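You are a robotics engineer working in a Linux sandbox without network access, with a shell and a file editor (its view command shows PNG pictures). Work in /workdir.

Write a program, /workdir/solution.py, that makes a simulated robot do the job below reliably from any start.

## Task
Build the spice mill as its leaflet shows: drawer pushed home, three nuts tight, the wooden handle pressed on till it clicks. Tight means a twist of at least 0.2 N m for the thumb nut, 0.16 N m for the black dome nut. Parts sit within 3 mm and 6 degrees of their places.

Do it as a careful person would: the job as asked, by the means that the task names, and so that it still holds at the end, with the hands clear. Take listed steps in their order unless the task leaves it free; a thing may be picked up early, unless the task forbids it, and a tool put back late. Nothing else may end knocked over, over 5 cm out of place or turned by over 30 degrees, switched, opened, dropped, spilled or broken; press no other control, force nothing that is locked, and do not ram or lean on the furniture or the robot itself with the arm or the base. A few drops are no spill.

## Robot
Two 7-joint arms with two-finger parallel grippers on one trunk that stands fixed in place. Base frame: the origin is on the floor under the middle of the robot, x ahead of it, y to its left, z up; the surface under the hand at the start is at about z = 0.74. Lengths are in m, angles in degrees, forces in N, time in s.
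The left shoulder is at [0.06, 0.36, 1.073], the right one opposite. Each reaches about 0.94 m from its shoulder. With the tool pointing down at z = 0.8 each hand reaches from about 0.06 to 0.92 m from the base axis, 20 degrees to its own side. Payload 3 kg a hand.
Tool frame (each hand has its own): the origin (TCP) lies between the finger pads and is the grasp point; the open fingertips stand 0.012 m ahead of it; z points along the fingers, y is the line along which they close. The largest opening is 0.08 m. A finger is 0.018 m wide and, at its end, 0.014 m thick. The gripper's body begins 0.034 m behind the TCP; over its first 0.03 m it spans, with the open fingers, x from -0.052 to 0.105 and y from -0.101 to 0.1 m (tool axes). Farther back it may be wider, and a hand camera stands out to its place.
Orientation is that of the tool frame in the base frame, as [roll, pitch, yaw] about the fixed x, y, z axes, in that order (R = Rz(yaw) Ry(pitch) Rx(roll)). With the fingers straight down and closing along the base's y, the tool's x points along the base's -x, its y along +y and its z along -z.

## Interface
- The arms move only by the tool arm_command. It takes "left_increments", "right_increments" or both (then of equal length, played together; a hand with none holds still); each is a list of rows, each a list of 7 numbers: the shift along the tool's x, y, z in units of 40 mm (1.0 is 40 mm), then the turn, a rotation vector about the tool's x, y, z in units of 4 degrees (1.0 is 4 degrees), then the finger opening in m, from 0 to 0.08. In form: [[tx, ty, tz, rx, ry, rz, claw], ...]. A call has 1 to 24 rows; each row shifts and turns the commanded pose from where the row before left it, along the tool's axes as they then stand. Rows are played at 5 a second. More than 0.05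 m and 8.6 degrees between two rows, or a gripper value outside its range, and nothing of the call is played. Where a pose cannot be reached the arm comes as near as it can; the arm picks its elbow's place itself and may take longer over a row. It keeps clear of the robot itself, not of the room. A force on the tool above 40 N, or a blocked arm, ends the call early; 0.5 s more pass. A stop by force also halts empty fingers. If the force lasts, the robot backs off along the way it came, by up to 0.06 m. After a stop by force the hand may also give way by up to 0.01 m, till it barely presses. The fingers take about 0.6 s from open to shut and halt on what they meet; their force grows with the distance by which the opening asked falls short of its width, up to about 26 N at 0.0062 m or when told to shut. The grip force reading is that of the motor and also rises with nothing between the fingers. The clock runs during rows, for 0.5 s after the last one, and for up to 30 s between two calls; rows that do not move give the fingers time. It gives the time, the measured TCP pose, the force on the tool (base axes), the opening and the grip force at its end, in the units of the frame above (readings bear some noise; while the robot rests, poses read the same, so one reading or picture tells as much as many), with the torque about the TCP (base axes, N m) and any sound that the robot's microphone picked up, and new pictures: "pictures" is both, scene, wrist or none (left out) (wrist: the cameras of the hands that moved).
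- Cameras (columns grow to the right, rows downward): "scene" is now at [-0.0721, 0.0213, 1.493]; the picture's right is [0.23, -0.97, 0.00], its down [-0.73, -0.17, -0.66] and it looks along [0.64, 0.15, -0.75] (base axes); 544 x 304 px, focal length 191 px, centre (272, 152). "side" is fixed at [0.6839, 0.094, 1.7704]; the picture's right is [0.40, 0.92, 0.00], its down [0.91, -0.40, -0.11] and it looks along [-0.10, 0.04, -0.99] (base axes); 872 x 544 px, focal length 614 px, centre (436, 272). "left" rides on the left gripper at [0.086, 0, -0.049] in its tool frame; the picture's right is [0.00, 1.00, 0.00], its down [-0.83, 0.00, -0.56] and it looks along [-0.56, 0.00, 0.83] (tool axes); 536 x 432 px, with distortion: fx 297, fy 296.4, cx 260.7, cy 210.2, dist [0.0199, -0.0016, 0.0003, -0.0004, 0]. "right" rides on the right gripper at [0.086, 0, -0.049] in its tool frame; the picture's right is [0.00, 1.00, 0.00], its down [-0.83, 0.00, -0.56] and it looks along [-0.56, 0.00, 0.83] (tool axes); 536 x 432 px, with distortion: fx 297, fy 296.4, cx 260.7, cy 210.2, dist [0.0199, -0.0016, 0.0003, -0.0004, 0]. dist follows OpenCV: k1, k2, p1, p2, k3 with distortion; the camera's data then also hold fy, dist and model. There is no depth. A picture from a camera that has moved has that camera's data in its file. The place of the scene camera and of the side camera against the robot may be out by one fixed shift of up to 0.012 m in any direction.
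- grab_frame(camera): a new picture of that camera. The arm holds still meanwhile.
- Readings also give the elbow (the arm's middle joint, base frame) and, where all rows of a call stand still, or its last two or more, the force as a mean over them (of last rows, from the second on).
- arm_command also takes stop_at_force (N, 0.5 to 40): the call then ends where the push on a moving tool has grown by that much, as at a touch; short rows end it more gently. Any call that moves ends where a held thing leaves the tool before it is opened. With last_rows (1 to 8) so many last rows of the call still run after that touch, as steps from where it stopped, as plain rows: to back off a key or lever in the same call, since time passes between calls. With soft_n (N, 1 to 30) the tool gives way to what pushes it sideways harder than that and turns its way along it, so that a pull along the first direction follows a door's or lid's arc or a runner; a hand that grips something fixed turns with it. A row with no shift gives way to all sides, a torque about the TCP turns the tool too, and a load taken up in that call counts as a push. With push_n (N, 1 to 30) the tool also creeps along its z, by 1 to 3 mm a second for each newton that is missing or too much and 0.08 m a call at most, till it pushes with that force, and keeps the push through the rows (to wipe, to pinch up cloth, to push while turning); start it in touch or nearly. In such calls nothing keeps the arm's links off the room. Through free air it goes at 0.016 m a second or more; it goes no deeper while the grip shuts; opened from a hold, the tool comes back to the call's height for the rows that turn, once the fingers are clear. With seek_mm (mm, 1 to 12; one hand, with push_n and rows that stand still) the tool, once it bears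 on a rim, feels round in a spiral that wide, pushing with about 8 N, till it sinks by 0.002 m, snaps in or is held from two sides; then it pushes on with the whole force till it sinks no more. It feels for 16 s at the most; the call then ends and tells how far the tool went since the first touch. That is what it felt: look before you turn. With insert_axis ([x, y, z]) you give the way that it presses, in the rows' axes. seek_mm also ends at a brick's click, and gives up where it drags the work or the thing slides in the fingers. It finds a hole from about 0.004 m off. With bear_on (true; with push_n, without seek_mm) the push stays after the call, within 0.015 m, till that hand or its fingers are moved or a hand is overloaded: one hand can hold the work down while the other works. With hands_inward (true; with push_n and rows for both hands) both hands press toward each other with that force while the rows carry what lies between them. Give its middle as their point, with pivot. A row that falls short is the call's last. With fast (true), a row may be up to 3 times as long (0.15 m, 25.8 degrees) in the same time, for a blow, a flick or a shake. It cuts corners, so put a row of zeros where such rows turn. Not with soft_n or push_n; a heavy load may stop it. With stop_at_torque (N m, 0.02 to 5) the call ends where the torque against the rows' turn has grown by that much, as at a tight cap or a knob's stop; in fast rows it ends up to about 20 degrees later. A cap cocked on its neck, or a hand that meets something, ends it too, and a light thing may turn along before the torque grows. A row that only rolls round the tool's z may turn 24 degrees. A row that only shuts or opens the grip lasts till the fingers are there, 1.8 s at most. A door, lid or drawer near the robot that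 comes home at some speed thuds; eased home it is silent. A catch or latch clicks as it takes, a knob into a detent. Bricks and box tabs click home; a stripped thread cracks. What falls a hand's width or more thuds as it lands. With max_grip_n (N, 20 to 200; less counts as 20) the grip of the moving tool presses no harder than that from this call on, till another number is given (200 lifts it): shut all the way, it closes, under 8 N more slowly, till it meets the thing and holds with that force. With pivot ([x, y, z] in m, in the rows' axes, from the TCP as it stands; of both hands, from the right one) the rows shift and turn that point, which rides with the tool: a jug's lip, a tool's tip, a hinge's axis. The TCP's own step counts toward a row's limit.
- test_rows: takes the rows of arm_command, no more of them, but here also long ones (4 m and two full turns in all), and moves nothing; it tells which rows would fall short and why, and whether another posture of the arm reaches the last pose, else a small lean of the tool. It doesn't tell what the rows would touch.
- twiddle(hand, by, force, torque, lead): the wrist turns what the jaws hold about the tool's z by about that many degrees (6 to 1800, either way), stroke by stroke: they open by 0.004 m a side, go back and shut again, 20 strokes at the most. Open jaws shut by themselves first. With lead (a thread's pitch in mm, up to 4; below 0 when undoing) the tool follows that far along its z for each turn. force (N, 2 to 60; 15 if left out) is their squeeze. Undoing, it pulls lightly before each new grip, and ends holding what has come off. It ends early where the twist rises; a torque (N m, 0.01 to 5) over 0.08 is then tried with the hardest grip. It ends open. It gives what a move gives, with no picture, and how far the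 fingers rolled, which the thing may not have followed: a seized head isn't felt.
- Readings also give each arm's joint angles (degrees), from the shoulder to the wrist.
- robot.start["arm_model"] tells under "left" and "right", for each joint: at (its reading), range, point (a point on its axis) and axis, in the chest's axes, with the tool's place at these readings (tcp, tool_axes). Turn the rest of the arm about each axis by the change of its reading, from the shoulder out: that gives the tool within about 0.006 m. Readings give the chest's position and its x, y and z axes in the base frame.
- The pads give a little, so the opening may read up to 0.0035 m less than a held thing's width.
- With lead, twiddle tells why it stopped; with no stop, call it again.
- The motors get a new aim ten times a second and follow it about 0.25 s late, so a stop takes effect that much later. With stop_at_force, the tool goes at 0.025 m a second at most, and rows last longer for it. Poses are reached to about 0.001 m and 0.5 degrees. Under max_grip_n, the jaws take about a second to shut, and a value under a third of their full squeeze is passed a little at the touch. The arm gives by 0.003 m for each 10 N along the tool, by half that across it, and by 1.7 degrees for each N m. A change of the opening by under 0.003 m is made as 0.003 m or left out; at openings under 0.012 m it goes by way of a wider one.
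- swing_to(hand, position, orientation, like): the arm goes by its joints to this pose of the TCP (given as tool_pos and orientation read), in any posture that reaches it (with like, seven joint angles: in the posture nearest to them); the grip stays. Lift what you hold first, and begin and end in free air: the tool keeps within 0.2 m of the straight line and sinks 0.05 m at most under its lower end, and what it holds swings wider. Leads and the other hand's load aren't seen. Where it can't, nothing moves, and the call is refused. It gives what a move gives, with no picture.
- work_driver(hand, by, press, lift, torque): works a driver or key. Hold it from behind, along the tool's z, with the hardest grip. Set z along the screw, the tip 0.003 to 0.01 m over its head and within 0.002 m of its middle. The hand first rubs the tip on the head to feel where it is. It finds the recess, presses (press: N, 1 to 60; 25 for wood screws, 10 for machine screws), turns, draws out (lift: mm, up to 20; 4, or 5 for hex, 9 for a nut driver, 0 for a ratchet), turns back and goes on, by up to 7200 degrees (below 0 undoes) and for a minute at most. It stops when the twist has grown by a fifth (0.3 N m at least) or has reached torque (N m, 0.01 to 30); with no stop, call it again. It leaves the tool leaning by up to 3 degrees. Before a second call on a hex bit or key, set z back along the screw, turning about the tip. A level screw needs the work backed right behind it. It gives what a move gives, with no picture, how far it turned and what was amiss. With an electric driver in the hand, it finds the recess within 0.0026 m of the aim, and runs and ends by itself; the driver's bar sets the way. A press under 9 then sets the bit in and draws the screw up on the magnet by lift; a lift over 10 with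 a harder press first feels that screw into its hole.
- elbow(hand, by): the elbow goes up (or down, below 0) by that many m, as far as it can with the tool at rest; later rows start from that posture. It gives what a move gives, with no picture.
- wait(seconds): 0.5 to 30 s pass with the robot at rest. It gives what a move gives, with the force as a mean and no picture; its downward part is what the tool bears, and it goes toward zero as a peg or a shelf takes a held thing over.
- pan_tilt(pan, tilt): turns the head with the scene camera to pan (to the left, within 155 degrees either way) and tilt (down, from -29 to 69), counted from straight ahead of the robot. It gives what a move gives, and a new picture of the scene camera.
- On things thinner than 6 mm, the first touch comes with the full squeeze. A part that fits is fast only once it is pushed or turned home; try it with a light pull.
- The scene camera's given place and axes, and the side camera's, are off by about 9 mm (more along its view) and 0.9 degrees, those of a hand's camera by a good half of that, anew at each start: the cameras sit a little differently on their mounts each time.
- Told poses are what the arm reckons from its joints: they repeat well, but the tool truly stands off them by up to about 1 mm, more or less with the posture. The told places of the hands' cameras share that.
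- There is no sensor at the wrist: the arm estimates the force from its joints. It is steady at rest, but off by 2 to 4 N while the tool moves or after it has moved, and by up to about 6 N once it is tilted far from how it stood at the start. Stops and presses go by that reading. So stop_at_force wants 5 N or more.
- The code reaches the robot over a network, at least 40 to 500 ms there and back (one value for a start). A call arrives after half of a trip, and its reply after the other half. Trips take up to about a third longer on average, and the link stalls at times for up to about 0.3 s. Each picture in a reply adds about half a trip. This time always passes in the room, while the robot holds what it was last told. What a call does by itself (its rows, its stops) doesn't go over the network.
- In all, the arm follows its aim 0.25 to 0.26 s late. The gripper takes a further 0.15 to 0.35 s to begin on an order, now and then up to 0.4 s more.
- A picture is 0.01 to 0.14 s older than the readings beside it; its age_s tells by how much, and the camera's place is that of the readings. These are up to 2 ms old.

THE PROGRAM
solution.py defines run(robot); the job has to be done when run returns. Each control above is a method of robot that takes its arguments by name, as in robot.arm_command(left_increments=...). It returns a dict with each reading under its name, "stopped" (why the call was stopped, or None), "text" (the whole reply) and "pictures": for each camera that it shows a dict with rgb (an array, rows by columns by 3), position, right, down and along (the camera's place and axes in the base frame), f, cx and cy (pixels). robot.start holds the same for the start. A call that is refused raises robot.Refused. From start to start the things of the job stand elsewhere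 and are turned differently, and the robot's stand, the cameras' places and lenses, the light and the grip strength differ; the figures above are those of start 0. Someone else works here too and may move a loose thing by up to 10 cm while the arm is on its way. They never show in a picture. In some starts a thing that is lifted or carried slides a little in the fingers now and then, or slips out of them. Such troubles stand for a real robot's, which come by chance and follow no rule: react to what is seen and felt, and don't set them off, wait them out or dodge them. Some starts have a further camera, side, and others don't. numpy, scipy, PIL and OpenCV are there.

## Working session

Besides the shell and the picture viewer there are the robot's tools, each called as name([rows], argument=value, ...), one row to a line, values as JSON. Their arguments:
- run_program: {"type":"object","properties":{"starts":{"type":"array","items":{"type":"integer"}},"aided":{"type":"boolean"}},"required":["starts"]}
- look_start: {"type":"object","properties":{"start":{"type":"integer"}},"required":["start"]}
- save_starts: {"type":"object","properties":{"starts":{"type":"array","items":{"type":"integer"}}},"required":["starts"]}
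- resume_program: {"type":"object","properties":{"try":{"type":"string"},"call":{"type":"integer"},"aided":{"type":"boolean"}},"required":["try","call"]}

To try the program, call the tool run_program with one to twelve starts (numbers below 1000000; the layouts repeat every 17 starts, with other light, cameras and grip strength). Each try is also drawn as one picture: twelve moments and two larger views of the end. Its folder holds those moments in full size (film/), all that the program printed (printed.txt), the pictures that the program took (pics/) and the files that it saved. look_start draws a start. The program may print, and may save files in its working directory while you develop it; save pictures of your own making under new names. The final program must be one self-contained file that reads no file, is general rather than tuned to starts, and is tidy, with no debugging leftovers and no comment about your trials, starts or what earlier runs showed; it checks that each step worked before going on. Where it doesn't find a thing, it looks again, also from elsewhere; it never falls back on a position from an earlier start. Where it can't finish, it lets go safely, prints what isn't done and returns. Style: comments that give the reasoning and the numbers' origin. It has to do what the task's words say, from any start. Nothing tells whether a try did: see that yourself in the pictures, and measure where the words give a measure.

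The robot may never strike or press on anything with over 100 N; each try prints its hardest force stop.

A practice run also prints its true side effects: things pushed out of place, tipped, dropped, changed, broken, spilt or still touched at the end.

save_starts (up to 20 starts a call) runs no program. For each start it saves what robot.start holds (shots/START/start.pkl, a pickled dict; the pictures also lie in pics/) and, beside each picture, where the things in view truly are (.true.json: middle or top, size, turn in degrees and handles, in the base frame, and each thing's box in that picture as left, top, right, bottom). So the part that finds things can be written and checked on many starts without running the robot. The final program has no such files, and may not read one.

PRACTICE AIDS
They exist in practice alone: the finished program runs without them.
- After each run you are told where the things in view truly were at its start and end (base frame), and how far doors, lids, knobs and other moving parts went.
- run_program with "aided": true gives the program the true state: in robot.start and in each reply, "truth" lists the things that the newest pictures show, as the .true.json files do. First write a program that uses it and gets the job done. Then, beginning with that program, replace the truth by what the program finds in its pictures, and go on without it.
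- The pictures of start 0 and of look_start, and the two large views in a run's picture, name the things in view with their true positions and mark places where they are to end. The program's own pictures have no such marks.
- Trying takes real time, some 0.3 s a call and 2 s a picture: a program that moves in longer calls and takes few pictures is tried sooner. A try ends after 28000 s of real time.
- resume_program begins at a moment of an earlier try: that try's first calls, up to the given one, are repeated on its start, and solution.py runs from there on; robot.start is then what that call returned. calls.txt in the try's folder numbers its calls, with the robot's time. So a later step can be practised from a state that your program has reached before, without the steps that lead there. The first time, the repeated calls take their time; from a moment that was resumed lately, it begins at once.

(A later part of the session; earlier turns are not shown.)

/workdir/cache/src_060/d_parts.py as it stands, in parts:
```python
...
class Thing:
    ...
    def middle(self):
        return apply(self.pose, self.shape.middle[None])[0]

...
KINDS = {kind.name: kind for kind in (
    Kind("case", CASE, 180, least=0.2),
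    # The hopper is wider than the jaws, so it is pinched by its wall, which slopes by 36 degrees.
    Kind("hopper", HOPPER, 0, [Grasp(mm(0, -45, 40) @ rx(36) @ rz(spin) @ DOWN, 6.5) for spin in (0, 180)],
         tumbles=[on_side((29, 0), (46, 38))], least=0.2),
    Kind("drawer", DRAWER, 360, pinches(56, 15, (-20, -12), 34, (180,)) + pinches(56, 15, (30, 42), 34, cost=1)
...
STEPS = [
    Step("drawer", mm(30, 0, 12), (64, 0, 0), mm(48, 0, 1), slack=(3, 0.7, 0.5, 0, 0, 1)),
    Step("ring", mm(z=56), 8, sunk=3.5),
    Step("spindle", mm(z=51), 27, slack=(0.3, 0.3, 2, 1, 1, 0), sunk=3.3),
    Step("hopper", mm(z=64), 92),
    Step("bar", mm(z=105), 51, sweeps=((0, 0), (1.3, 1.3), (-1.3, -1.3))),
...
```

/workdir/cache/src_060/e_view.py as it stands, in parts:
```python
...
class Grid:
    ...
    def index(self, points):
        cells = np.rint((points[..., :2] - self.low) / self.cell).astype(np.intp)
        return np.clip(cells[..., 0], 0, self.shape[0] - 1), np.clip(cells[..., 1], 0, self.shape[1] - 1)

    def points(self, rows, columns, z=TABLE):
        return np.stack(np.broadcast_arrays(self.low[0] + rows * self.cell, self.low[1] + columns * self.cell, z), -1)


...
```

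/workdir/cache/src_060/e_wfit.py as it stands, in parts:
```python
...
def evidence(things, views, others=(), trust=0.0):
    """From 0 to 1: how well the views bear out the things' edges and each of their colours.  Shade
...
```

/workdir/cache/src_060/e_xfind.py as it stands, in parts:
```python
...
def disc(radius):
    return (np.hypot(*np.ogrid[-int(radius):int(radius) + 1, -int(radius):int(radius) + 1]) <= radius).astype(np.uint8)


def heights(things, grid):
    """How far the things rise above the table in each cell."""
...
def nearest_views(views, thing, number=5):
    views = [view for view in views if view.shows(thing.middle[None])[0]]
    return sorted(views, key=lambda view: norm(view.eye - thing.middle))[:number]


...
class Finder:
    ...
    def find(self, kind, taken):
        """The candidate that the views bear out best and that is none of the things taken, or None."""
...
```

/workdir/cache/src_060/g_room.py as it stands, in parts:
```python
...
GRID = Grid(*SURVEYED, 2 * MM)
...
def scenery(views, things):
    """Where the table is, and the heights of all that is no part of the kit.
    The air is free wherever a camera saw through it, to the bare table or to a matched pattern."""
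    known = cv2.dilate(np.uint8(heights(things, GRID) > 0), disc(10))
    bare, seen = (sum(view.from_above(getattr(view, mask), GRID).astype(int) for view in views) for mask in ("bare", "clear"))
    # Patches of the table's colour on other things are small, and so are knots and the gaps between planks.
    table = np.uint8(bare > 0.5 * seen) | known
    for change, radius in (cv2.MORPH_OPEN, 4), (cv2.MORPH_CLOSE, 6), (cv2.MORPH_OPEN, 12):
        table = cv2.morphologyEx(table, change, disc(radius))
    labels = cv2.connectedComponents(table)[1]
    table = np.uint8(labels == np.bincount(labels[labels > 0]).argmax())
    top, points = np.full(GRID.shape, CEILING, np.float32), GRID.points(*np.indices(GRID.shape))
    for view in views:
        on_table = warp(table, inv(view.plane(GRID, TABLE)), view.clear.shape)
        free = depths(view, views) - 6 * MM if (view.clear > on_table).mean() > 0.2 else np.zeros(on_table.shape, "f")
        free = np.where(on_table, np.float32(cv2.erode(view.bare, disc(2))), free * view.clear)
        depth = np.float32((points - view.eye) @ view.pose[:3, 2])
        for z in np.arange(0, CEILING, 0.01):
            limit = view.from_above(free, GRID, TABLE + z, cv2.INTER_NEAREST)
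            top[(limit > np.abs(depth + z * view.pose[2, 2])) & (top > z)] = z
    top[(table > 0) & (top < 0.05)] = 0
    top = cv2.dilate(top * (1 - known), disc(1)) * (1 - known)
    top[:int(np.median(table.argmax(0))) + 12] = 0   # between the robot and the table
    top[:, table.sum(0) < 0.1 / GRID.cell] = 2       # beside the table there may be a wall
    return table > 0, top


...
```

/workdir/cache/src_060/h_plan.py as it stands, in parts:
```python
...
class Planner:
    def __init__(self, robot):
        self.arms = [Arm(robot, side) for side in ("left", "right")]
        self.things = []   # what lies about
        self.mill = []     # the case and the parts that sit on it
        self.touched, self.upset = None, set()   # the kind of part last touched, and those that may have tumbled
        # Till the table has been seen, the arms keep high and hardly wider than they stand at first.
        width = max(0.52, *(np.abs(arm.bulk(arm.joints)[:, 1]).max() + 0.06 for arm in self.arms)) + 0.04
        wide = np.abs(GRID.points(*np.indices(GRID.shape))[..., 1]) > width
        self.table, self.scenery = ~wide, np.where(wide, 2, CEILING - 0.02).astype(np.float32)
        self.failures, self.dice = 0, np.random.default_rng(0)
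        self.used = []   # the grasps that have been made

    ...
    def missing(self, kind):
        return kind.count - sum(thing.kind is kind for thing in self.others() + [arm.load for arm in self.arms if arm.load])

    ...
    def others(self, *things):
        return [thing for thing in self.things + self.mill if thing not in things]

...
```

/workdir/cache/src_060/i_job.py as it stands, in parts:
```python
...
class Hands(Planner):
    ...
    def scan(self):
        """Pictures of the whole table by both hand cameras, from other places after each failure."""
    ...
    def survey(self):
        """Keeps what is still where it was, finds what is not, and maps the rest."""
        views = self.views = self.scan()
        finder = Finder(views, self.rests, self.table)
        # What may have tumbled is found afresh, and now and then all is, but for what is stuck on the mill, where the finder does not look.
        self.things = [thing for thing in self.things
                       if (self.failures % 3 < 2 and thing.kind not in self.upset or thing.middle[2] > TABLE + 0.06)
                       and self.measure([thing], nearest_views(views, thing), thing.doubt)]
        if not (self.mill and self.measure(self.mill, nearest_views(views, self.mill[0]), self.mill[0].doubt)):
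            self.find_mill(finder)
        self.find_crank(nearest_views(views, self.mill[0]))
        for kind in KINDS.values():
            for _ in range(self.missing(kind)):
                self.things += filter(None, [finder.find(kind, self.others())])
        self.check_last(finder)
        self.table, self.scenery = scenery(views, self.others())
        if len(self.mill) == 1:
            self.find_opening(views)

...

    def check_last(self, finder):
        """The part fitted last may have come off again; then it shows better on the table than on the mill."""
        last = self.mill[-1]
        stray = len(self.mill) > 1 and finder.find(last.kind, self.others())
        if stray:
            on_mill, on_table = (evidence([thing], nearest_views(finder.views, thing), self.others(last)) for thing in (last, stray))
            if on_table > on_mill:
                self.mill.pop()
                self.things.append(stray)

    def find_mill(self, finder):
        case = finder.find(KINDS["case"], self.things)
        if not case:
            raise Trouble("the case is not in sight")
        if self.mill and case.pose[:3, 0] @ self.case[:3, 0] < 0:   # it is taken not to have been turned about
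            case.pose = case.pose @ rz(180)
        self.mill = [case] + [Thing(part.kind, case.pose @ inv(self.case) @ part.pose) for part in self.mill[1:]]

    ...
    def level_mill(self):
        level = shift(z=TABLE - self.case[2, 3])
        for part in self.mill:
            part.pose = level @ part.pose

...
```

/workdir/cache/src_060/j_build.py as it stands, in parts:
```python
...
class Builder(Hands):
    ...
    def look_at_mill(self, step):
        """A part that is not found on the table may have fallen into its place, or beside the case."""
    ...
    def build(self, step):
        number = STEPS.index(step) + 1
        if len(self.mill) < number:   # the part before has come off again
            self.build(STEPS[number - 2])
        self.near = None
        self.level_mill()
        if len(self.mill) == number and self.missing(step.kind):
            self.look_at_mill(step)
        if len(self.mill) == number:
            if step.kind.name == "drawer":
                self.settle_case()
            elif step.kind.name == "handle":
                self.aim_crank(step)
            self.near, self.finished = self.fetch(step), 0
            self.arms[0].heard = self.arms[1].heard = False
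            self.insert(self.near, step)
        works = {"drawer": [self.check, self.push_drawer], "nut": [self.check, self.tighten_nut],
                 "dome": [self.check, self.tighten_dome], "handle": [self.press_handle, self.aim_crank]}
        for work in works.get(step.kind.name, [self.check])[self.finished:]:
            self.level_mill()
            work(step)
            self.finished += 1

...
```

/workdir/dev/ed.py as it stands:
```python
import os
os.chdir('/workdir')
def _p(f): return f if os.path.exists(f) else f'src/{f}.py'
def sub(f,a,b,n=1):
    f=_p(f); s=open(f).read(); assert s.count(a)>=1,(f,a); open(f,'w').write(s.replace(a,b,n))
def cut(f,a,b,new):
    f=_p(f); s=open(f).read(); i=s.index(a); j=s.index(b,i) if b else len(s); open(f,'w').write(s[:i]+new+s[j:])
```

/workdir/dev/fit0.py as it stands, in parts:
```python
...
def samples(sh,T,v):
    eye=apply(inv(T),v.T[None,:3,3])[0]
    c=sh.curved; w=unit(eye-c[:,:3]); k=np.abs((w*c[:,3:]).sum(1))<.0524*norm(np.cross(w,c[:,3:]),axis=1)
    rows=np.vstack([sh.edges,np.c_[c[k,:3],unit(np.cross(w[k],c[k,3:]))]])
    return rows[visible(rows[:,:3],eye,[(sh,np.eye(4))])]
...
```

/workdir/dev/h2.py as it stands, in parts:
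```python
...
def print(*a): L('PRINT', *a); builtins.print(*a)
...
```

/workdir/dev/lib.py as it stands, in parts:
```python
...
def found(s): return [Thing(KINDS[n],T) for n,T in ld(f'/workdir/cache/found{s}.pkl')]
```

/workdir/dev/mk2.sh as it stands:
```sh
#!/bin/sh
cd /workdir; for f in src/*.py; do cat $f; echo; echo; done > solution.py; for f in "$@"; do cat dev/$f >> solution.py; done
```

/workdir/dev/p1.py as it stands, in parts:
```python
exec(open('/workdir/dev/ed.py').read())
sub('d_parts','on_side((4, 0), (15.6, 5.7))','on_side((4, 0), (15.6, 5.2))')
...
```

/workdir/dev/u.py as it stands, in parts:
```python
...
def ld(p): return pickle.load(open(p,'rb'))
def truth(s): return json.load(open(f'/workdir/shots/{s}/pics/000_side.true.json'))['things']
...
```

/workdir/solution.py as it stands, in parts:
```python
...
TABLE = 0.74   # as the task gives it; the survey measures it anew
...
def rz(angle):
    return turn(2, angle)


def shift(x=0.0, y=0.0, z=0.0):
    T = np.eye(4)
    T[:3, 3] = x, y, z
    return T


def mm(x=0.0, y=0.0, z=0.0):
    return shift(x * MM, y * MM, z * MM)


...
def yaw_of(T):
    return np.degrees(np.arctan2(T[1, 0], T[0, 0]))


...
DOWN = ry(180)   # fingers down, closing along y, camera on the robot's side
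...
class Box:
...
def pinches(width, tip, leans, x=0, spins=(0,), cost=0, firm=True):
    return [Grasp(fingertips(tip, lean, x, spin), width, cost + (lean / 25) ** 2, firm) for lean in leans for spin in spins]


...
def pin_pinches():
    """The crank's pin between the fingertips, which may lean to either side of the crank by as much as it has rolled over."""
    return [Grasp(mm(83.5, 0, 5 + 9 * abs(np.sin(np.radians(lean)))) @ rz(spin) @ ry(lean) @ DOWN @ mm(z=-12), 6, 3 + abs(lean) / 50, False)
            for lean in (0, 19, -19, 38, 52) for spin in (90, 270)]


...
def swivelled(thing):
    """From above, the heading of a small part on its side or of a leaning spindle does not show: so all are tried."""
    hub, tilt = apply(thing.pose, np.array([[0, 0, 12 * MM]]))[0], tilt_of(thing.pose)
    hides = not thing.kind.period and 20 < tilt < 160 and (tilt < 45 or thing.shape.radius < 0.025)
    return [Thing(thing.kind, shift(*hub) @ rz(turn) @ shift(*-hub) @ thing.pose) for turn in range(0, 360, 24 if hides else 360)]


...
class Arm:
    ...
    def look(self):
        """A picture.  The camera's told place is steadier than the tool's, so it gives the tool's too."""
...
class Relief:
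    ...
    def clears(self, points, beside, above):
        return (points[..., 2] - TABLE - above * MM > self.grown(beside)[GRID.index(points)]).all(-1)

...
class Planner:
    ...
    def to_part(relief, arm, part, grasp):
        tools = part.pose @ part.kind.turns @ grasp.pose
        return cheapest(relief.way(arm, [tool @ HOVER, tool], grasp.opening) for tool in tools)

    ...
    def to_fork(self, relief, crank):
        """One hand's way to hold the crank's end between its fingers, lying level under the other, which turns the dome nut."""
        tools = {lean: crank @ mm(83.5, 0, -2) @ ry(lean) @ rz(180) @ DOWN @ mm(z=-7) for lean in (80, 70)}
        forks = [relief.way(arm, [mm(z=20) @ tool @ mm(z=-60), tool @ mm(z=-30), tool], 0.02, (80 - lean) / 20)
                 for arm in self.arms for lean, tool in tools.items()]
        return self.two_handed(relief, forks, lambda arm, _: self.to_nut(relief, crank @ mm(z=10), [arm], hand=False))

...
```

```bash
cd /workdir; python - <<'E'
exec(open('/workdir/dev/ed.py').read())
sub('g_room','''    known = cv2.dilate(np.uint8(heights(things, GRID) > 0), disc(10))
''','''    # The kit and 20 mm round it, with no holes left in its hollows or between neighbours.
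    known = cv2.erode(cv2.dilate(np.uint8(heights(things, GRID) > 0), disc(15)), disc(5))
''')
sub('h_plan','''        self.mill = []     # the case and the parts that sit on it
''','''        self.mill = []     # the case and the parts that sit on it
        self.settled = 1   # how many of those are done with
''')
cut('i_job','    def check_last(self, finder):','    def find_mill(','''    def check_last(self, finder):
        """The part that is being fitted may have come off again; then it shows well on the table, and better than on the mill."""
        last = self.mill[-1]
        stray = len(self.mill) > self.settled and finder.find(last.kind, self.others())
        if stray:
            on_mill, on_table = (evidence([thing], nearest_views(self.views, thing), self.others(last)) for thing in (last, stray))
            if on_table > max(on_mill, 0.3):
                self.mill.pop()
                self.things.append(stray)

''')
sub('i_job','''        views = self.views = self.scan()
''','''        self.views = ()   # they take much memory
        views = self.views = self.scan()
''')
cut('j_build','        number = STEPS.index(step) + 1','            if step.kind.name == "drawer":','''        self.settled, self.near = STEPS.index(step) + 1, None
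        self.level_mill()
        if len(self.mill) == self.settled and self.missing(step.kind):
            self.look_at_mill(step)
        if len(self.mill) == self.settled:
''')
E
sed -n '/def build/,/def recover/p' src/j_build.py
cd dev; cat > k5.py <<'E'
# stray specks in the saved sceneries
exec(open('lib.py').read())
for f in sorted(glob.glob('/workdir/runs/0[456]*/state0.pkl')):
    st=ld(f); top=st['scenery']; n,l,s,c=cv2.connectedComponentsWithStats(np.uint8(top>0))
    T=[Thing(KINDS[k],P) for k,P in st['things']+st['mill']]; out=[]
    for k in range(1,n):
        if s[k,4]<400:
            p=GRID.points(c[k,1],c[k,0]); t=min(T,key=lambda t:norm(t.middle[:2]-p[:2])); d=norm(t.middle[:2]-p[:2])
            if d<.14: out.append(f'{s[k,4]}c h{top[l==k].max():.2f} {t.name}+{d*1e3:.0f}')
    if out: print(f.split('/')[-2],out[:8])
E
python k5.py
```

```text
    def build(self, step):
        self.settled, self.near = STEPS.index(step) + 1, None
        self.level_mill()
        if len(self.mill) == self.settled and self.missing(step.kind):
            self.look_at_mill(step)
        if len(self.mill) == self.settled:
            if step.kind.name == "drawer":
                self.settle_case()
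            elif step.kind.name == "handle":
                self.aim_crank(step)
            self.near, self.finished = self.fetch(step), 0
            self.arms[0].heard = self.arms[1].heard = False
            self.insert(self.near, step)
        works = {"drawer": [self.check, self.push_drawer], "nut": [self.check, self.tighten_nut],
                 "dome": [self.check, self.tighten_dome], "handle": [self.press_handle, self.aim_crank]}
        for work in works.get(step.kind.name, [self.check])[self.finished:]:
            self.level_mill()
            work(step)
            self.finished += 1

    def recover(self):
043_start6 ['5c h0.01 nut+118']
045_start29 ['14c h0.09 drawer+133']
061_start148 ['29c h0.09 drawer+131', '1c h0.12 hopper+0']
```

```bash
cd /workdir; cat src/a_head.py src/b_geom.py src/c_shape.py
```

```text
"""Builds the spice mill in the twelve steps of its leaflet.

The hand cameras survey the table, which calibrates them, shows the parts and
gives a map of all else that stands there.  Each part is then looked at from
close by, gripped, measured in the fingers, lowered onto the mill by feel and
looked at again.  A step that fails is begun anew from a fresh look.
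"""
from contextlib import suppress
from functools import cached_property, lru_cache, wraps
from itertools import product

import cv2
import numpy as np
from numpy.linalg import inv, norm
from scipy.optimize import least_squares
from scipy.spatial.transform import Rotation

MM = 0.001
TABLE = 0.74   # as the task gives it; the survey measures it anew


class Trouble(Exception):
    """A step went otherwise than planned."""


class Refusal(Trouble):
    """The robot would not make a move."""


# ---------------------------------------------------------------------------
# Poses are 4 x 4 matrices; lengths are in m and angles in degrees.
# ---------------------------------------------------------------------------

def turn(axis, angle):
    """Rotation about the axis 0, 1 or 2; an array of angles gives a stack."""
    a = np.radians(angle)
    i, j = (axis + 1) % 3, (axis + 2) % 3
    T = np.tile(np.eye(4), np.shape(a) + (1, 1))
    T[..., i, i] = T[..., j, j] = np.cos(a)
    T[..., j, i] = np.sin(a)
    T[..., i, j] = -np.sin(a)
    return T


def rx(angle):
    return turn(0, angle)


def ry(angle):
    return turn(1, angle)


def rz(angle):
    return turn(2, angle)


def shift(x=0.0, y=0.0, z=0.0):
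    T = np.eye(4)
    T[:3, 3] = x, y, z
    return T


def mm(x=0.0, y=0.0, z=0.0):
    return shift(x * MM, y * MM, z * MM)


def pose(position, rotation):
    T = shift(*position)
    T[:3, :3] = rotation
    return T


def twist(v):
    """The pose of a shift v[:3] with a rotation vector v[3:] (radians)."""
    T = np.tile(np.eye(4), v.shape[:-1] + (1, 1))
    T[..., :3, :3], T[..., :3, 3] = Rotation.from_rotvec(v[..., 3:]).as_matrix(), v[..., :3]
    return T


def apply(T, points):
    return points @ np.swapaxes(T[..., :3, :3], -1, -2) + T[..., None, :3, 3]


def rotvec(T):
    return Rotation.from_matrix(T[:3, :3]).as_rotvec()


def angle_of(T):
    return np.degrees(norm(rotvec(T)))


def yaw_of(T):
    return np.degrees(np.arctan2(T[1, 0], T[0, 0]))


def tilt_of(T):
    return np.degrees(np.arccos(np.clip(T[2, 2], -1, 1)))


def apart(A, B):
    return norm(A[:3, 3] - B[:3, 3])


def wrap(angle, period=360):
    return (angle + period / 2) % period - period / 2


def unit(v):
    return v / np.maximum(norm(v, axis=-1, keepdims=True), 1e-12)


def between(A, B, share):
    """The pose part of the way from A to B, straight and turning evenly."""
    T = A @ twist(np.r_[0, 0, 0, share * rotvec(inv(A) @ B)])
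    T[:3, 3] = A[:3, 3] + share * (B[:3, 3] - A[:3, 3])
    return T


def steps_to(A, B, step):
    """Poses after A up to B, at most `step` and 5 degrees apart."""
    count = 1 + int(max(apart(A, B) / step, angle_of(inv(A) @ B) / 5))
    return [between(A, B, (k + 1) / count) for k in range(count)]


DOWN = ry(180)   # fingers down, closing along y, camera on the robot's side
# ---------------------------------------------------------------------------
# Shapes.  They are written in mm and serve both for finding a thing in a
# picture (edges, colours) and for keeping clear of it (distances).
# ---------------------------------------------------------------------------

def spread(a, b, step):
    """Evenly spaced points along the line from a to b."""
    n = max(1, int(round(norm(np.subtract(b, a)) / step)))
    return a + np.multiply.outer((np.arange(n) + 0.5) / n, np.subtract(b, a))


# Mean and spread of each material's log brightness, log red to green and log
# blue to green, all against the table's, as the hand cameras show them.
COLOURS = {
    "wood": ((-0.1, 0.06, -0.1), (0.45, 0.035, 0.06)),
    "walnut": ((-0.75, 0.1, 0.03), (0.3, 0.05, 0.1)),
    "black": ((-1.05, -0.22, 0.36), (0.4, 0.07, 0.11)),
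    "iron": ((-0.85, -0.14, 0.22), (0.5, 0.06, 0.11)),
    "steel": ((-0.3, -0.07, 0.19), (0.4, 0.06, 0.08)),
    "brass": ((-0.75, 0.12, -0.68), (0.5, 0.09, 0.28)),
    "copper": ((-1.0, 0.45, -0.33), (0.6, 0.18, 0.2)),
    "red": ((-0.8, 0.85, 0.16), (0.4, 0.28, 0.14)),
    "white": ((0.45, -0.08, 0.12), (0.2, 0.04, 0.06)),
}
BARE = (-0.2, 0, 0), (0.5, 0.025, 0.045)   # the same for the table itself


class Box:
    def __init__(self, x, y, z, colour="black"):
        self.low, self.high = np.array([x, y, z], float).T * MM
        self.colour = colour

    def distance(self, p):
        d = np.maximum(self.low - p, p - self.high)
        return norm(np.maximum(d, 0), axis=-1) + np.minimum(d.max(-1), 0)

    def edges(self, step):
        """Rows of a point and the edge's direction there."""
        rows = []
        for axis in range(3):
            for side in product((False, True), repeat=2):
                a = np.where(np.insert(side, axis, False), self.high, self.low)
                b = np.where(np.insert(side, axis, True), self.high, self.low)
                rows += [np.r_[p, unit(b - a)] for p in spread(a, b, step)]
        return np.array(rows)

    def skin(self, step):
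        """Rows of a point and the outward normal."""
        rows = []
        for axis, out in product(range(3), (-1, 1)):
            ticks = [spread([a], [b], step)[:, 0] for a, b in zip(self.low, self.high)]
            ticks[axis] = [self.high[axis] if out > 0 else self.low[axis]]
            rows += [np.r_[p, out * np.eye(3)[axis]] for p in product(*ticks)]
        return np.array(rows)


class Lathe:
    """A closed (radius, height) outline, counter-clockwise, turned about z."""

    def __init__(self, outline, colour=None, at=np.eye(4)):
        self.corners = np.array(outline, float) * MM
        self.sides = np.roll(self.corners, -1, 0) - self.corners
        self.normals = unit(np.c_[self.sides[:, 1], np.zeros(len(outline)), -self.sides[:, 0]])
        self.sharp = (self.normals * np.roll(self.normals, 1, 0)).sum(1) < np.cos(np.radians(34))
        self.colour, self.at = colour, at
        r, z = self.corners[:, 0].max(), self.corners[:, 1]
        hull = apply(at, np.array(list(product((-r, r), (-r, r), (z.min(), z.max())))))
        self.low, self.high = hull.min(0), hull.max(0)

    def distance(self, p):
        p = (p - self.at[:3, 3]) @ self.at[:3, :3]
        r, z = np.hypot(p[..., 0], p[..., 1]), p[..., 2]
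        nearest, inside = np.full(r.shape, np.inf), np.zeros(r.shape, bool)
        for (r0, z0), (dr, dz) in zip(self.corners, self.sides):
            if r0 == 0 and dr == 0:
                continue
            t = np.clip(((r - r0) * dr + (z - z0) * dz) / (dr * dr + dz * dz), 0, 1)
            nearest = np.minimum(nearest, np.hypot(r - r0 - t * dr, z - z0 - t * dz))
            if dz:
                inside ^= ((z > z0) != (z > z0 + dz)) & (r < r0 + (z - z0) * dr / dz)
        return np.where(inside, -nearest, nearest)

    def ring(self, r, z, direction, count):
        R = (self.at @ rz((np.arange(count) + 0.5) * 360 / count))[:, :3]
        return np.c_[R @ [r, 0, z, 1], R @ np.r_[direction, 0]]

    def edges(self, step):
        return np.vstack([self.ring(r, z, [0, 1, 0], max(16, int(2 * np.pi * r / step)))
                          for r, z in self.corners[self.sharp] if r > 0])

    def bands(self, step):
        """Radius, height and outward normal along the outline."""
        return [(r, z, normal) for corner, side, normal in zip(self.corners, self.sides, self.normals)
                for r, z in spread(corner, corner + side, step) if r > 0]

    def skin(self, step):
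        return np.vstack([self.ring(r, z, normal, max(4, int(2 * np.pi * r / step))) for r, z, normal in self.bands(step)])

    def curved(self, step):
        """The skin every 6 degrees, both round the axis and across the soft corners."""
        soft = [(*self.corners[k], unit(normal)) for k in np.flatnonzero(~self.sharp)
                for normal in spread(self.normals[k - 1], self.normals[k], np.radians(6))]
        return np.vstack([self.ring(r, z, normal, 60) for r, z, normal in self.bands(step) + soft if abs(normal[2]) < 0.99])


def rod(radius, z0, z1, colour=None, at=np.eye(4)):
    return Lathe([(0, z0), (radius, z0), (radius, z1), (0, z1)], colour, at)


def tube(bore, radius, z0, z1, colour):
    return Lathe([(bore, z0), (radius, z0), (radius, z1), (bore, z1)], colour)


class Shape:
    """Solids less cuts, with sample points on the edges and on the skin."""

    def __init__(self, solids, cuts=(), step=2):
        self.solids, self.cuts, self.step = solids, cuts, step * MM
        self.matt = [s for s in solids if s.colour]   # a mirror has no colour, and its edges do not show
        self.low = np.min([s.low for s in solids], 0)
        self.high = np.max([s.high for s in solids], 0)
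        self.middle, self.radius = (self.low + self.high) / 2, norm(self.high - self.low) / 2

    def distance(self, p, within=0.03):
        """Signed distance of points; all that is farther reads as `within`."""
        d = np.full(p.shape[:-1], within)
        for solid in self.solids:
            near = ((p > solid.low - within) & (p < solid.high + within)).all(-1)
            if near.any():
                d[near] = np.minimum(d[near], solid.distance(p[near]))
        for cut in self.cuts:
            near = ((p > cut.low) & (p < cut.high)).all(-1)
            if near.any():
                d[near] = np.maximum(d[near], -cut.distance(p[near]))
        return d

    @cached_property
    def edges(self):
        """Of the eight points round a real edge, an odd number of pairs is solid."""
        rows = np.vstack([s.edges(self.step) for s in [*self.matt, *self.cuts]])
        u = unit(np.cross(rows[:, 3:], [0.31, 0.53, 0.79]))
        v = np.cross(rows[:, 3:], u)
        a = np.radians(np.arange(0, 360, 7.5))[:, None, None]
        solid = (self.distance(rows[:, :3] + 0.2 * MM * (np.cos(a) * u + np.sin(a) * v), MM) < 0).mean(0)
        return rows[(solid > 0.05) & (solid < 0.95) & (np.abs(solid - 0.5) > 0.06)]

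    def exposed(self, rows):
        out = 0.2 * MM * rows[:, 3:6]
        return (self.distance(rows[:, :3] + out, MM) > 0) & (self.distance(rows[:, :3] - out, MM) < 0)

    @cached_property
    def curved(self):
        """Points and normals all round the curved faces, for their outlines."""
        rows = np.vstack([s.curved(self.step) for s in self.matt if isinstance(s, Lathe)] + [np.zeros((0, 6))])
        return rows[self.exposed(rows)]

    @cached_property
    def skin(self):
        """Rows of a point, its normal and the number of its colour."""
        rows = np.vstack([np.insert(s.skin(2 * self.step), 6, [*COLOURS, None].index(s.colour), 1) for s in self.solids])
        return rows[self.exposed(rows)]

    @cached_property
    def dust(self):
        """Points that lie thick enough on the solids to leave no cell of a map out."""
        rows = np.vstack([s.skin(1.3 * MM) for s in self.solids])
        return np.vstack([rows[self.distance(rows[:, :3], MM) < 0.1 * MM, :3], self.edges[:, :3]])
```

```bash
cd /workdir; dev/mk2.sh; python - <<'E'
import ast,re,collections
s=open('solution.py').read(); t=ast.parse(s)
names=collections.Counter()
for n in ast.walk(t):
    if isinstance(n,ast.Name) and isinstance(n.ctx,ast.Load): names[n.id]+=1
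    if isinstance(n,ast.Attribute) and isinstance(n.ctx,ast.Load): names[n.attr]+=1
defs=set()
for n in ast.walk(t):
    if isinstance(n,(ast.FunctionDef,ast.ClassDef)): defs.add(n.name)
    if isinstance(n,ast.Name) and isinstance(n.ctx,ast.Store): defs.add(n.id)
    if isinstance(n,ast.Attribute) and isinstance(n.ctx,ast.Store): defs.add(n.attr)
    if isinstance(n,ast.alias): defs.add(n.asname or n.name)
print('unused',[d for d in defs if not names[d]])
for f in ast.walk(t):
    if isinstance(f,ast.FunctionDef):
        used={n.id for n in ast.walk(f) if isinstance(n,ast.Name) and isinstance(n.ctx,ast.Load)}
        st={n.id for n in ast.walk(f) if isinstance(n,ast.Name) and isinstance(n.ctx,ast.Store)}|{a.arg for a in f.args.args}
        if st-used-{'_','self'}: print(f.name,st-used)
print(len(s.splitlines()),max(map(len,s.splitlines())),sum(len(l)>140 for l in s.splitlines()))
E
grep -n -i -E "#.*(start [0-9]|trial|tried|earlier|debug|todo)" solution.py; cd dev; (python sim.py r061_start148 &  python sim.py 15; wait)
```

```text
unused ['run', 'least_squares', '__init__', '_']
aim_crank {'step', '_'}
2231 166 11
744:    # A single view is a close one, where a millimetre is many pixels: it needs the most trials.
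15 OK 35s h0.32 ASIDE crank [0.62 0.14]; !no nut is in sight.; edge; via1; via1; az45; az0
r061_start148 FAIL hopper 51s h0.31 case [0.49 0.13] 59 -> [0.4  0.09] 45; ASIDE drawer [ 0.35 -0.15]; via2; [0.72  0.284 0.74 ] top1 all/tips/palm/both/ik/way [48 48  0  0  0  0] seat 4; !no hand can get at the hopper.
```

```bash
cd /workdir; python - <<'E'
exec(open('/workdir/dev/ed.py').read())
sub('a_head','from scipy.optimize import least_squares\n','')
sub('a_head','# as the task gives it; the survey measures it anew',"# its height, as the task gives it")
sub('e_wfit','it needs the most trials.','it needs the most samples.')
s=open('src/e_wfit.py').read(); open('src/e_wfit.py','w').write(s.replace('trials','samples'))
E
awk 'length>138{print FILENAME":"FNR": "$0}' src/*.py; cd dev; python - <<'E'
from u import truth
print([[round(t['centre'][2],4) for t in truth(s) if t['name']=='mill case'] for s in range(17)])
E
```

```text
src/d_parts.py:24: DOME = Shape([Lathe([(3, 0), (12.7, 0), (12.7, 12), (11.5, 16.5), (9.5, 18.5), (6.5, 20.5), (3.5, 21.6), (0, 22), (0, 15), (3, 15)], "black")])
src/d_parts.py:25: HANDLE = Shape([Lathe([(2.8, 0), (9, 0), (9, 18.5), (14, 22.65), (14, 31), (13.4, 33), (12.3, 34.5), (10.5, 35.5), (0, 36), (0, 20), (2.8, 20)], "wood")])
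src/d_parts.py:26: REST = Shape([Box((-35, -25), (-80, 80), (0, 14), "wood"), Box((25, 35), (-80, 80), (0, 14), "wood"), Box((-25, 25), (-7, 7), (0, 7), "wood")], step=3)
src/d_parts.py:84:     return [Grasp(mm(83.5, 0, 5 + 9 * abs(np.sin(np.radians(lean)))) @ rz(spin) @ ry(lean) @ DOWN @ mm(z=-12), 6, 3 + abs(lean) / 50, False)
src/d_parts.py:131:     Kind("crank", CRANK, 360, pinches(24, 2, (0, 15, -15, 28, 40)) + pinches(24, 2, (0, 15, -15, 28, 40, 50), spins=(180,)) + pinches(14, 1, (0, 25), 45, (0, 180), 3)
src/d_parts.py:149:                                for lean, cost in ((52, 0), (66, 0), (38, 1), (78, 1.5), (105, 4), (-52, 5), (-66, 6), (-38, 6), (-78, 7), (-105, 8))]
src/d_parts.py:156: NUDGES = np.array([(r * np.cos(a), r * np.sin(a)) for r, n in ((1, 6), (2, 10), (3.1, 12), (4.4, 15)) for a in np.arange(n) * 2 * np.pi / n])
src/e_xfind.py:140:                    if (rank < 2 or merit >= max(merits[-1], 0.4 * merits[0])) and not any(overlap(guess, other, 4 * MM) for other in taken)]
src/g_room.py:91:         return np.dot([1.5, 6, 1.5, 0.5], [not self.clears(*test) for test in ((tips, 6, 0.3), (palm, 4, 2.5), (palm, 10, 3), (palm, 20, 3))])
src/h_plan.py:167:                 found.append((heading, pair[0] + abs(heading) / 60 + 2 * sum(not self.to_fork(relief, crank @ rz(swing)) for swing in swings)))
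src/i_job.py:86:         # What may have tumbled is found afresh, and now and then all is, but for what is stuck on the mill, where the finder does not look.
src/i_job.py:175:             views += self.glance(shift(*part.middle) @ rz(heading) @ ry(lean) @ DOWN @ mm(z=-100) for heading in headings for lean in (0, 30, 50))
src/i_job.py:177:         guesses = [guess for rest in rests for guess in swivelled(Thing(part.kind, shift(*place[:2, 3], TABLE) @ rz(yaw_of(place)) @ rest))]
src/i_job.py:242:         plans = [(grasp, self.to_part(relief, arm, part, grasp)) for grasp in part.kind.grasps for arm in self.arms if tilt_of(grasp.pose) < 30]
src/j_build.py:191:             way = cheapest(relief.way(arm, [path[0] @ HOVER, *path, path[-1] @ HOVER], 0.038, tool=path[0]) for arm in self.arms for path in paths)
[[0.802], [0.802], [0.802], [0.802], [0.802], [0.802], [0.802], [0.802], [0.802], [0.802], [0.802], [0.802], [0.802], [0.802], [0.802], [0.802], [0.802]]
```

```bash
cd /workdir; dev/mk2.sh; cp solution.py /tmp/before.py; python - <<'E'
exec(open('/workdir/dev/ed.py').read())
sub('d_parts','(3.5, 21.6), (0, 22), (0, 15), (3, 15)], "black")])','(3.5, 21.6),\n                     (0, 22), (0, 15), (3, 15)], "black")])')
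sub('d_parts','(10.5, 35.5), (0, 36), (0, 20), (2.8, 20)], "wood")])','(10.5, 35.5),\n                       (0, 36), (0, 20), (2.8, 20)], "wood")])')
sub('d_parts','(0, 14), "wood"), Box((-25, 25), (-7, 7)','(0, 14), "wood"),\n              Box((-25, 25), (-7, 7)')
sub('d_parts','@ DOWN @ mm(z=-12), 6, 3 + abs(lean) / 50, False)\n            for lean','@ DOWN @ mm(z=-12),\n                  6, 3 + abs(lean) / 50, False) for lean')
sub('d_parts','spins=(180,)) + pinches(14, 1, (0, 25), 45, (0, 180), 3)\n         + pin_pinches() + pinches','spins=(180,))\n         + pinches(14, 1, (0, 25), 45, (0, 180), 3) + pin_pinches()\n         + pinches')
sub('d_parts','(105, 4), (-52, 5)','(105, 4),\n                                                  (-52, 5)')
sub('d_parts','(4.4, 15)) for a in','(4.4, 15))\n                   for a in')
sub('e_xfind','0.4 * merits[0])) and not any','0.4 * merits[0]))\n                   and not any')
sub('g_room','''        return np.dot([1.5, 6, 1.5, 0.5], [not self.clears(*test) for test in ((tips, 6, 0.3), (palm, 4, 2.5), (palm, 10, 3), (palm, 20, 3))])''','''        tests = (tips, 6, 0.3), (palm, 4, 2.5), (palm, 10, 3), (palm, 20, 3)
        return np.dot([1.5, 6, 1.5, 0.5], [not self.clears(*test) for test in tests])''')
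sub('h_plan','''                found.append((heading, pair[0] + abs(heading) / 60 + 2 * sum(not self.to_fork(relief, crank @ rz(swing)) for swing in swings)))''','''                touchy = sum(not self.to_fork(relief, crank @ rz(swing)) for swing in swings)
                found.append((heading, pair[0] + abs(heading) / 60 + 2 * touchy))''')
sub('i_job','''and now and then all is, but for what is stuck on the mill, where the finder does not look.''','''and now and then all is, but for
        # what is stuck on the mill, where the finder does not look.''')
sub('i_job','''@ mm(z=-100) for heading in headings''','''@ mm(z=-100)
                                 for heading in headings''')
sub('i_job','''        guesses = [guess for rest in rests for guess in swivelled(Thing(part.kind, shift(*place[:2, 3], TABLE) @ rz(yaw_of(place)) @ rest))]''','''        place = shift(*place[:2, 3], TABLE) @ rz(yaw_of(place))
        guesses = [guess for rest in rests for guess in swivelled(Thing(part.kind, place @ rest))]''')
sub('i_job','''self.to_part(relief, arm, part, grasp)) for grasp in part.kind.grasps for arm in self.arms if tilt''','''self.to_part(relief, arm, part, grasp))
                 for grasp in part.kind.grasps for arm in self.arms if tilt''')
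sub('j_build','''0.038, tool=path[0]) for arm''','''0.038, tool=path[0])
                           for arm''')
E
dev/mk2.sh; python -c "import solution"; cp -r src cache/src_062; cd dev; (python sim.py 12 &  python sim.py 3; wait)
```

```text
3 OK 73s h0.27 ASIDE drawer [0.32 0.07]; ASIDE crank [0.4  0.03]; az30; az0
12 OK 85s h0.24 case [0.49 0.13] 59 -> [0.39 0.05] 45; az30; az-0
```

run_program(starts=[165,166,167,168,169,170], aided=false)

```text
start 165: the program ran to its end; ended at 1750 s after 719 calls; force stops 0; side effects: none; picture: runs/062_start165/film.png
truly, at the start (base frame, m): mill case middle [0.488, 0.128, 0.802], turned 59.0 degrees; mill drawer middle [0.481, -0.207, 0.758], turned -115.0 degrees; grinding ring middle [0.48, 0.292, 0.751], turned 85.0 degrees; mill spindle middle [0.74, 0.174, 0.792], turned 45.0 degrees; copper hopper middle [0.721, 0.285, 0.76], turned -105.0 degrees; bridge bar middle [0.641, -0.165, 0.758], turned -75.0 degrees; nylon washer middle [0.745, -0.106, 0.756], turned -75.0 degrees; steel collar middle [0.423, 0.282, 0.748], turned -50.0 degrees; red crank middle [0.46, -0.061, 0.751], turned 167.0 degrees; thumb nut middle [0.812, 0.398, 0.747], turned 0.0 degrees; thumb nut middle [0.62, 0.095, 0.747], turned 10.0 degrees; black dome nut middle [0.606, 0.043, 0.751], turned 79.0 degrees; wooden crank handle middle [0.735, -0.038, 0.753], turned 176.0 degrees; mill parts rest middle [0.694, -0.151, 0.747], turned -75.0 degrees; spindle holder middle [0.555, 0.35, 0.749], turned -90.0 degrees; brass post middle [0.55, -0.319, 0.787], turned -90.0 degrees
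truly, at the end (base frame, m): mill case middle [0.488, 0.128, 0.802], turned 59.0 degrees; mill drawer middle [0.503, 0.155, 0.77], turned 59.0 degrees; grinding ring middle [0.487, 0.127, 0.807], turned 54.0 degrees; mill spindle middle [0.487, 0.128, 0.843], turned -31.0 degrees; copper hopper middle [0.487, 0.126, 0.824], turned -30.0 degrees; bridge bar middle [0.487, 0.128, 0.849], turned 59.0 degrees; nylon washer middle [0.487, 0.128, 0.855], turned -47.0 degrees; steel collar middle [0.487, 0.128, 0.865], turned -81.0 degrees; red crank middle [0.507, 0.16, 0.883], turned 59.0 degrees; thumb nut middle [0.455, 0.074, 0.86], turned -50.0 degrees; thumb nut middle [0.52, 0.182, 0.86], turned 8.0 degrees; black dome nut middle [0.487, 0.128, 0.894], turned 124.0 degrees; wooden crank handle middle [0.53, 0.198, 0.894], turned 54.0 degrees; brass post middle [0.55, -0.363, 0.787], turned -90.0 degrees; brass post middle [0.55, -0.319, 0.787], turned -90.0 degrees; brass post middle [0.55, -0.407, 0.787], turned -90.0 degrees
Attempt 1 at the drawer failed: no hand has room to get there.
Attempt 2 at the drawer failed: no hand has room to get there.
The mill is built.

start 166: the program ran to its end; ended at 1409 s after 681 calls; force stops 0; side effects: none; picture: runs/062_start166/film.png
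truly, at the start (base frame, m): mill case middle [0.432, 0.025, 0.802], turned 89.0 degrees; mill drawer middle [0.461, 0.19, 0.758], turned -43.0 degrees; grinding ring middle [0.431, 0.361, 0.751], turned 80.0 degrees; mill spindle middle [0.759, 0.534, 0.792], turned 91.0 degrees; copper hopper middle [0.493, 0.504, 0.76], turned -52.0 degrees; bridge bar middle [0.621, -0.11, 0.758], turned -59.0 degrees; nylon washer middle [0.704, -0.024, 0.756], turned -59.0 degrees; steel collar middle [0.638, 0.44, 0.748], turned 142.0 degrees; red crank middle [0.772, 0.094, 0.751], turned -125.0 degrees; thumb nut middle [0.637, 0.182, 0.747], turned 180.0 degrees; thumb nut middle [0.715, 0.395, 0.747], turned 161.0 degrees; black dome nut middle [0.792, 0.215, 0.751], turned 71.0 degrees; wooden crank handle middle [0.677, 0.262, 0.753], turned -47.0 degrees; mill parts rest middle [0.668, -0.081, 0.747], turned -59.0 degrees; brass post middle [0.55, -0.269, 0.787], turned -90.0 degrees; spindle holder middle [0.555, 0.4, 0.749], turned -90.0 degrees
truly, at the end (base frame, m): mill case middle [0.431, 0.025, 0.802], turned 89.0 degrees; mill drawer middle [0.431, 0.056, 0.77], turned 90.0 degrees; grinding ring middle [0.43, 0.025, 0.807], turned 125.0 degrees; mill spindle middle [0.43, 0.024, 0.843], turned -2.0 degrees; copper hopper middle [0.43, 0.024, 0.824], turned -104.0 degrees; bridge bar middle [0.431, 0.024, 0.849], turned 90.0 degrees; nylon washer middle [0.431, 0.024, 0.855], turned -74.0 degrees; steel collar middle [0.43, 0.023, 0.865], turned -125.0 degrees; red crank middle [0.432, 0.062, 0.883], turned 87.0 degrees; thumb nut middle [0.432, 0.088, 0.86], turned 146.0 degrees; thumb nut middle [0.43, -0.038, 0.86], turned 79.0 degrees; black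 dome nut middle [0.43, 0.024, 0.895], turned 48.0 degrees; wooden crank handle middle [0.434, 0.106, 0.894], turned -3.0 degrees; brass post middle [0.55, -0.357, 0.787], turned -90.0 degrees; brass post middle [0.55, -0.401, 0.787], turned -90.0 degrees; brass post middle [0.55, -0.313, 0.787], turned -90.0 degrees
Attempt 1 at the collar failed: the collar slipped out of the fingers.
The mill is built.

start 167: the program ran to its end; ended at 1541 s after 745 calls; force stops 0; side effects: none; picture: runs/062_start167/film.png
truly, at the start (base frame, m): mill case middle [0.63, 0.177, 0.802], turned 0.0 degrees; mill drawer middle [0.358, -0.016, 0.758], turned 174.0 degrees; grinding ring middle [0.717, 0.477, 0.751], turned -167.0 degrees; mill spindle middle [0.759, 0.163, 0.792], turned -27.0 degrees; copper hopper middle [0.656, 0.305, 0.76], turned -98.0 degrees; bridge bar middle [0.652, -0.144, 0.758], turned -91.0 degrees; nylon washer middle [0.768, -0.116, 0.756], turned -91.0 degrees; steel collar middle [0.642, 0.392, 0.748], turned 167.0 degrees; red crank middle [0.578, 0.023, 0.751], turned -103.0 degrees; thumb nut middle [0.552, 0.496, 0.747], turned 1.0 degrees; thumb nut middle [0.48, 0.458, 0.747], turned 144.0 degrees; black dome nut middle [0.512, 0.097, 0.751], turned -176.0 degrees; wooden crank handle middle [0.474, -0.093, 0.753], turned -164.0 degrees; spindle holder middle [0.505, 0.35, 0.749], turned -90.0 degrees; mill parts rest middle [0.707, -0.145, 0.747], turned -91.0 degrees; brass post middle [0.5, -0.319, 0.787], turned -90.0 degrees
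truly, at the end (base frame, m): mill case middle [0.587, 0.193, 0.802], turned -61.0 degrees; mill drawer middle [0.601, 0.166, 0.77], turned -61.0 degrees; grinding ring middle [0.587, 0.192, 0.807], turned 90.0 degrees; mill spindle middle [0.586, 0.193, 0.843], turned 30.0 degrees; copper hopper middle [0.588, 0.191, 0.824], turned -111.0 degrees; bridge bar middle [0.587, 0.193, 0.849], turned -60.0 degrees; nylon washer middle [0.587, 0.193, 0.855], turned -75.0 degrees; steel collar middle [0.586, 0.193, 0.865], turned 121.0 degrees; red crank middle [0.606, 0.159, 0.883], turned -60.0 degrees; thumb nut middle [0.618, 0.138, 0.86], turned -78.0 degrees; thumb nut middle [0.556, 0.248, 0.86], turned 102.0 degrees; black dome nut middle [0.586, 0.193, 0.894], turned -142.0 degrees; wooden crank handle middle [0.628, 0.122, 0.894], turned -104.0 degrees; brass post middle [0.5, -0.363, 0.787], turned -90.0 degrees; brass post middle [0.5, -0.319, 0.787], turned -90.0 degrees; brass post middle [0.5, -0.407, 0.787], turned -90.0 degrees
Attempt 1 at the collar failed: the fingers closed to 0.0 mm, which is not the collar's width.
Attempt 1 at the dome failed: the dome slipped out of the fingers.
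The mill is built.

start 168: the program ran to its end; ended at 1703 s after 653 calls; force stops 0; side effects: none; picture: runs/062_start168/film.png
truly, at the start (base frame, m): mill case middle [0.464, 0.091, 0.802], turned -95.0 degrees; mill drawer middle [0.451, -0.132, 0.758], turned -158.0 degrees; grinding ring middle [0.577, 0.301, 0.751], turned 113.0 degrees; mill spindle middle [0.513, 0.43, 0.792], turned -72.0 degrees; copper hopper middle [0.629, 0.167, 0.76], turned 127.0 degrees; bridge bar middle [0.603, -0.08, 0.758], turned -66.0 degrees; nylon washer middle [0.696, -0.006, 0.756], turned -66.0 degrees; steel collar middle [0.428, 0.27, 0.748], turned 100.0 degrees; red crank middle [0.788, 0.021, 0.761], turned -93.0 degrees; thumb nut middle [0.781, 0.06, 0.747], turned 108.0 degrees; thumb nut middle [0.667, 0.455, 0.747], turned 85.0 degrees; black dome nut middle [0.763, 0.388, 0.751], turned -156.0 degrees; wooden crank handle middle [0.764, 0.167, 0.753], turned -34.0 degrees; mill parts rest middle [0.653, -0.058, 0.747], turned -66.0 degrees; spindle holder middle [0.505, 0.35, 0.749], turned -90.0 degrees; brass post middle [0.5, -0.319, 0.787], turned -90.0 degrees
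truly, at the end (base frame, m): mill case middle [0.463, 0.091, 0.802], turned -95.0 degrees; mill drawer middle [0.46, 0.061, 0.77], turned -95.0 degrees; grinding ring middle [0.463, 0.092, 0.807], turned 55.0 degrees; copper hopper middle [0.463, 0.093, 0.824], turned 70.0 degrees; bridge bar middle [0.464, 0.092, 0.849], turned 85.0 degrees; nylon washer middle [0.464, 0.092, 0.855], turned -70.0 degrees; steel collar middle [0.464, 0.092, 0.865], turned 142.0 degrees; red crank middle [0.461, 0.053, 0.883], turned -96.0 degrees; thumb nut middle [0.469, 0.154, 0.86], turned 56.0 degrees; thumb nut middle [0.458, 0.028, 0.86], turned 20.0 degrees; black dome nut middle [0.465, 0.092, 0.895], turned 104.0 degrees; wooden crank handle middle [0.457, 0.009, 0.894], turned -98.0 degrees; brass post middle [0.5, -0.363, 0.787], turned -90.0 degrees; brass post middle [0.5, -0.319, 0.787], turned -90.0 degrees; brass post middle [0.5, -0.407, 0.787], turned -90.0 degrees; brass post middle [0.5, -0.451, 0.787], turned -90.0 degrees
Attempt 1 at the nut failed: no nut is in sight.
The mill is built.

start 169: the program ran to its end; ended at 1501 s after 652 calls; force stops 0; side effects: none; picture: runs/062_start169/film.png
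truly, at the start (base frame, m): mill case middle [0.635, 0.225, 0.802], turned 96.0 degrees; mill drawer middle [0.475, -0.093, 0.758], turned -179.0 degrees; grinding ring middle [0.713, 0.024, 0.751], turned -176.0 degrees; mill spindle middle [0.438, 0.159, 0.792], turned 162.0 degrees; copper hopper middle [0.437, 0.035, 0.76], turned -90.0 degrees; bridge bar middle [0.668, -0.137, 0.758], turned -60.0 degrees; nylon washer middle [0.752, -0.053, 0.756], turned -60.0 degrees; steel collar middle [0.499, 0.153, 0.748], turned -101.0 degrees; red crank middle [0.763, 0.194, 0.766], turned 76.0 degrees; thumb nut middle [0.75, 0.307, 0.747], turned -142.0 degrees; thumb nut middle [0.76, 0.178, 0.747], turned 108.0 degrees; black dome nut middle [0.668, 0.485, 0.751], turned 40.0 degrees; wooden crank handle middle [0.611, 0.056, 0.753], turned -100.0 degrees; brass post middle [0.5, -0.319, 0.787], turned -90.0 degrees; spindle holder middle [0.505, 0.35, 0.749], turned -90.0 degrees; mill parts rest middle [0.715, -0.109, 0.747], turned -60.0 degrees
truly, at the end (base frame, m): mill case middle [0.586, 0.243, 0.802], turned -105.0 degrees; mill drawer middle [0.577, 0.213, 0.77], turned -105.0 degrees; grinding ring middle [0.585, 0.242, 0.807], turned -115.0 degrees; mill spindle middle [0.586, 0.243, 0.843], turned 164.0 degrees; copper hopper middle [0.586, 0.243, 0.824], turned -90.0 degrees; bridge bar middle [0.586, 0.243, 0.849], turned -106.0 degrees; nylon washer middle [0.586, 0.244, 0.855], turned 44.0 degrees; steel collar middle [0.585, 0.244, 0.865], turned -102.0 degrees; red crank middle [0.576, 0.206, 0.883], turned -105.0 degrees; thumb nut middle [0.569, 0.182, 0.86], turned -172.0 degrees; thumb nut middle [0.602, 0.304, 0.86], turned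 103.0 degrees; black dome nut middle [0.586, 0.243, 0.894], turned -63.0 degrees; wooden crank handle middle [0.564, 0.164, 0.894], turned -119.0 degrees; brass post middle [0.5, -0.363, 0.787], turned -90.0 degrees; brass post middle [0.5, -0.319, 0.787], turned -90.0 degrees; brass post middle [0.5, -0.407, 0.787], turned -90.0 degrees
Attempt 1 at the nut failed: no nut is in sight.
The mill is built.

start 170: the program ran to its end; ended at 1486 s after 620 calls; force stops 0; side effects: none; picture: runs/062_start170/film.png
truly, at the start (base frame, m): mill case middle [0.585, 0.084, 0.802], turned -80.0 degrees; mill drawer middle [0.514, -0.1, 0.758], turned 93.0 degrees; grinding ring middle [0.69, 0.302, 0.751], turned -73.0 degrees; mill spindle middle [0.728, 0.156, 0.792], turned 79.0 degrees; copper hopper middle [0.43, 0.184, 0.76], turned 43.0 degrees; bridge bar middle [0.641, -0.142, 0.758], turned -91.0 degrees; nylon washer middle [0.757, -0.115, 0.756], turned -91.0 degrees; steel collar middle [0.751, 0.425, 0.748], turned -64.0 degrees; red crank middle [0.777, -0.14, 0.762], turned -122.0 degrees; thumb nut middle [0.577, 0.235, 0.747], turned 72.0 degrees; thumb nut middle [0.47, 0.429, 0.747], turned -26.0 degrees; black dome nut middle [0.659, 0.378, 0.751], turned -41.0 degrees; wooden crank handle middle [0.717, 0.056, 0.753], turned 128.0 degrees; brass post middle [0.5, -0.319, 0.787], turned -90.0 degrees; spindle holder middle [0.505, 0.35, 0.749], turned -90.0 degrees; brass post middle [0.5, -0.363, 0.787], turned -90.0 degrees
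truly, at the end (base frame, m): mill case middle [0.555, 0.107, 0.802], turned -90.0 degrees; mill drawer middle [0.554, 0.077, 0.77], turned -90.0 degrees; grinding ring middle [0.555, 0.107, 0.807], turned -103.0 degrees; mill spindle middle [0.555, 0.108, 0.843], turned -3.0 degrees; copper hopper middle [0.556, 0.106, 0.824], turned 29.0 degrees; bridge bar middle [0.555, 0.108, 0.849], turned -90.0 degrees; nylon washer middle [0.555, 0.108, 0.855], turned -76.0 degrees; steel collar middle [0.555, 0.108, 0.865], turned -108.0 degrees; red crank middle [0.555, 0.069, 0.883], turned -90.0 degrees; thumb nut middle [0.555, 0.044, 0.86], turned 23.0 degrees; thumb nut middle [0.555, 0.17, 0.86], turned -91.0 degrees; black dome nut middle [0.555, 0.108, 0.894], turned -87.0 degrees; wooden crank handle middle [0.555, 0.025, 0.895], turned -47.0 degrees; brass post middle [0.5, -0.363, 0.787], turned -90.0 degrees; brass post middle [0.5, -0.319, 0.787], turned -90.0 degrees; brass post middle [0.5, -0.407, 0.787], turned -90.0 degrees
The mill is built.
```

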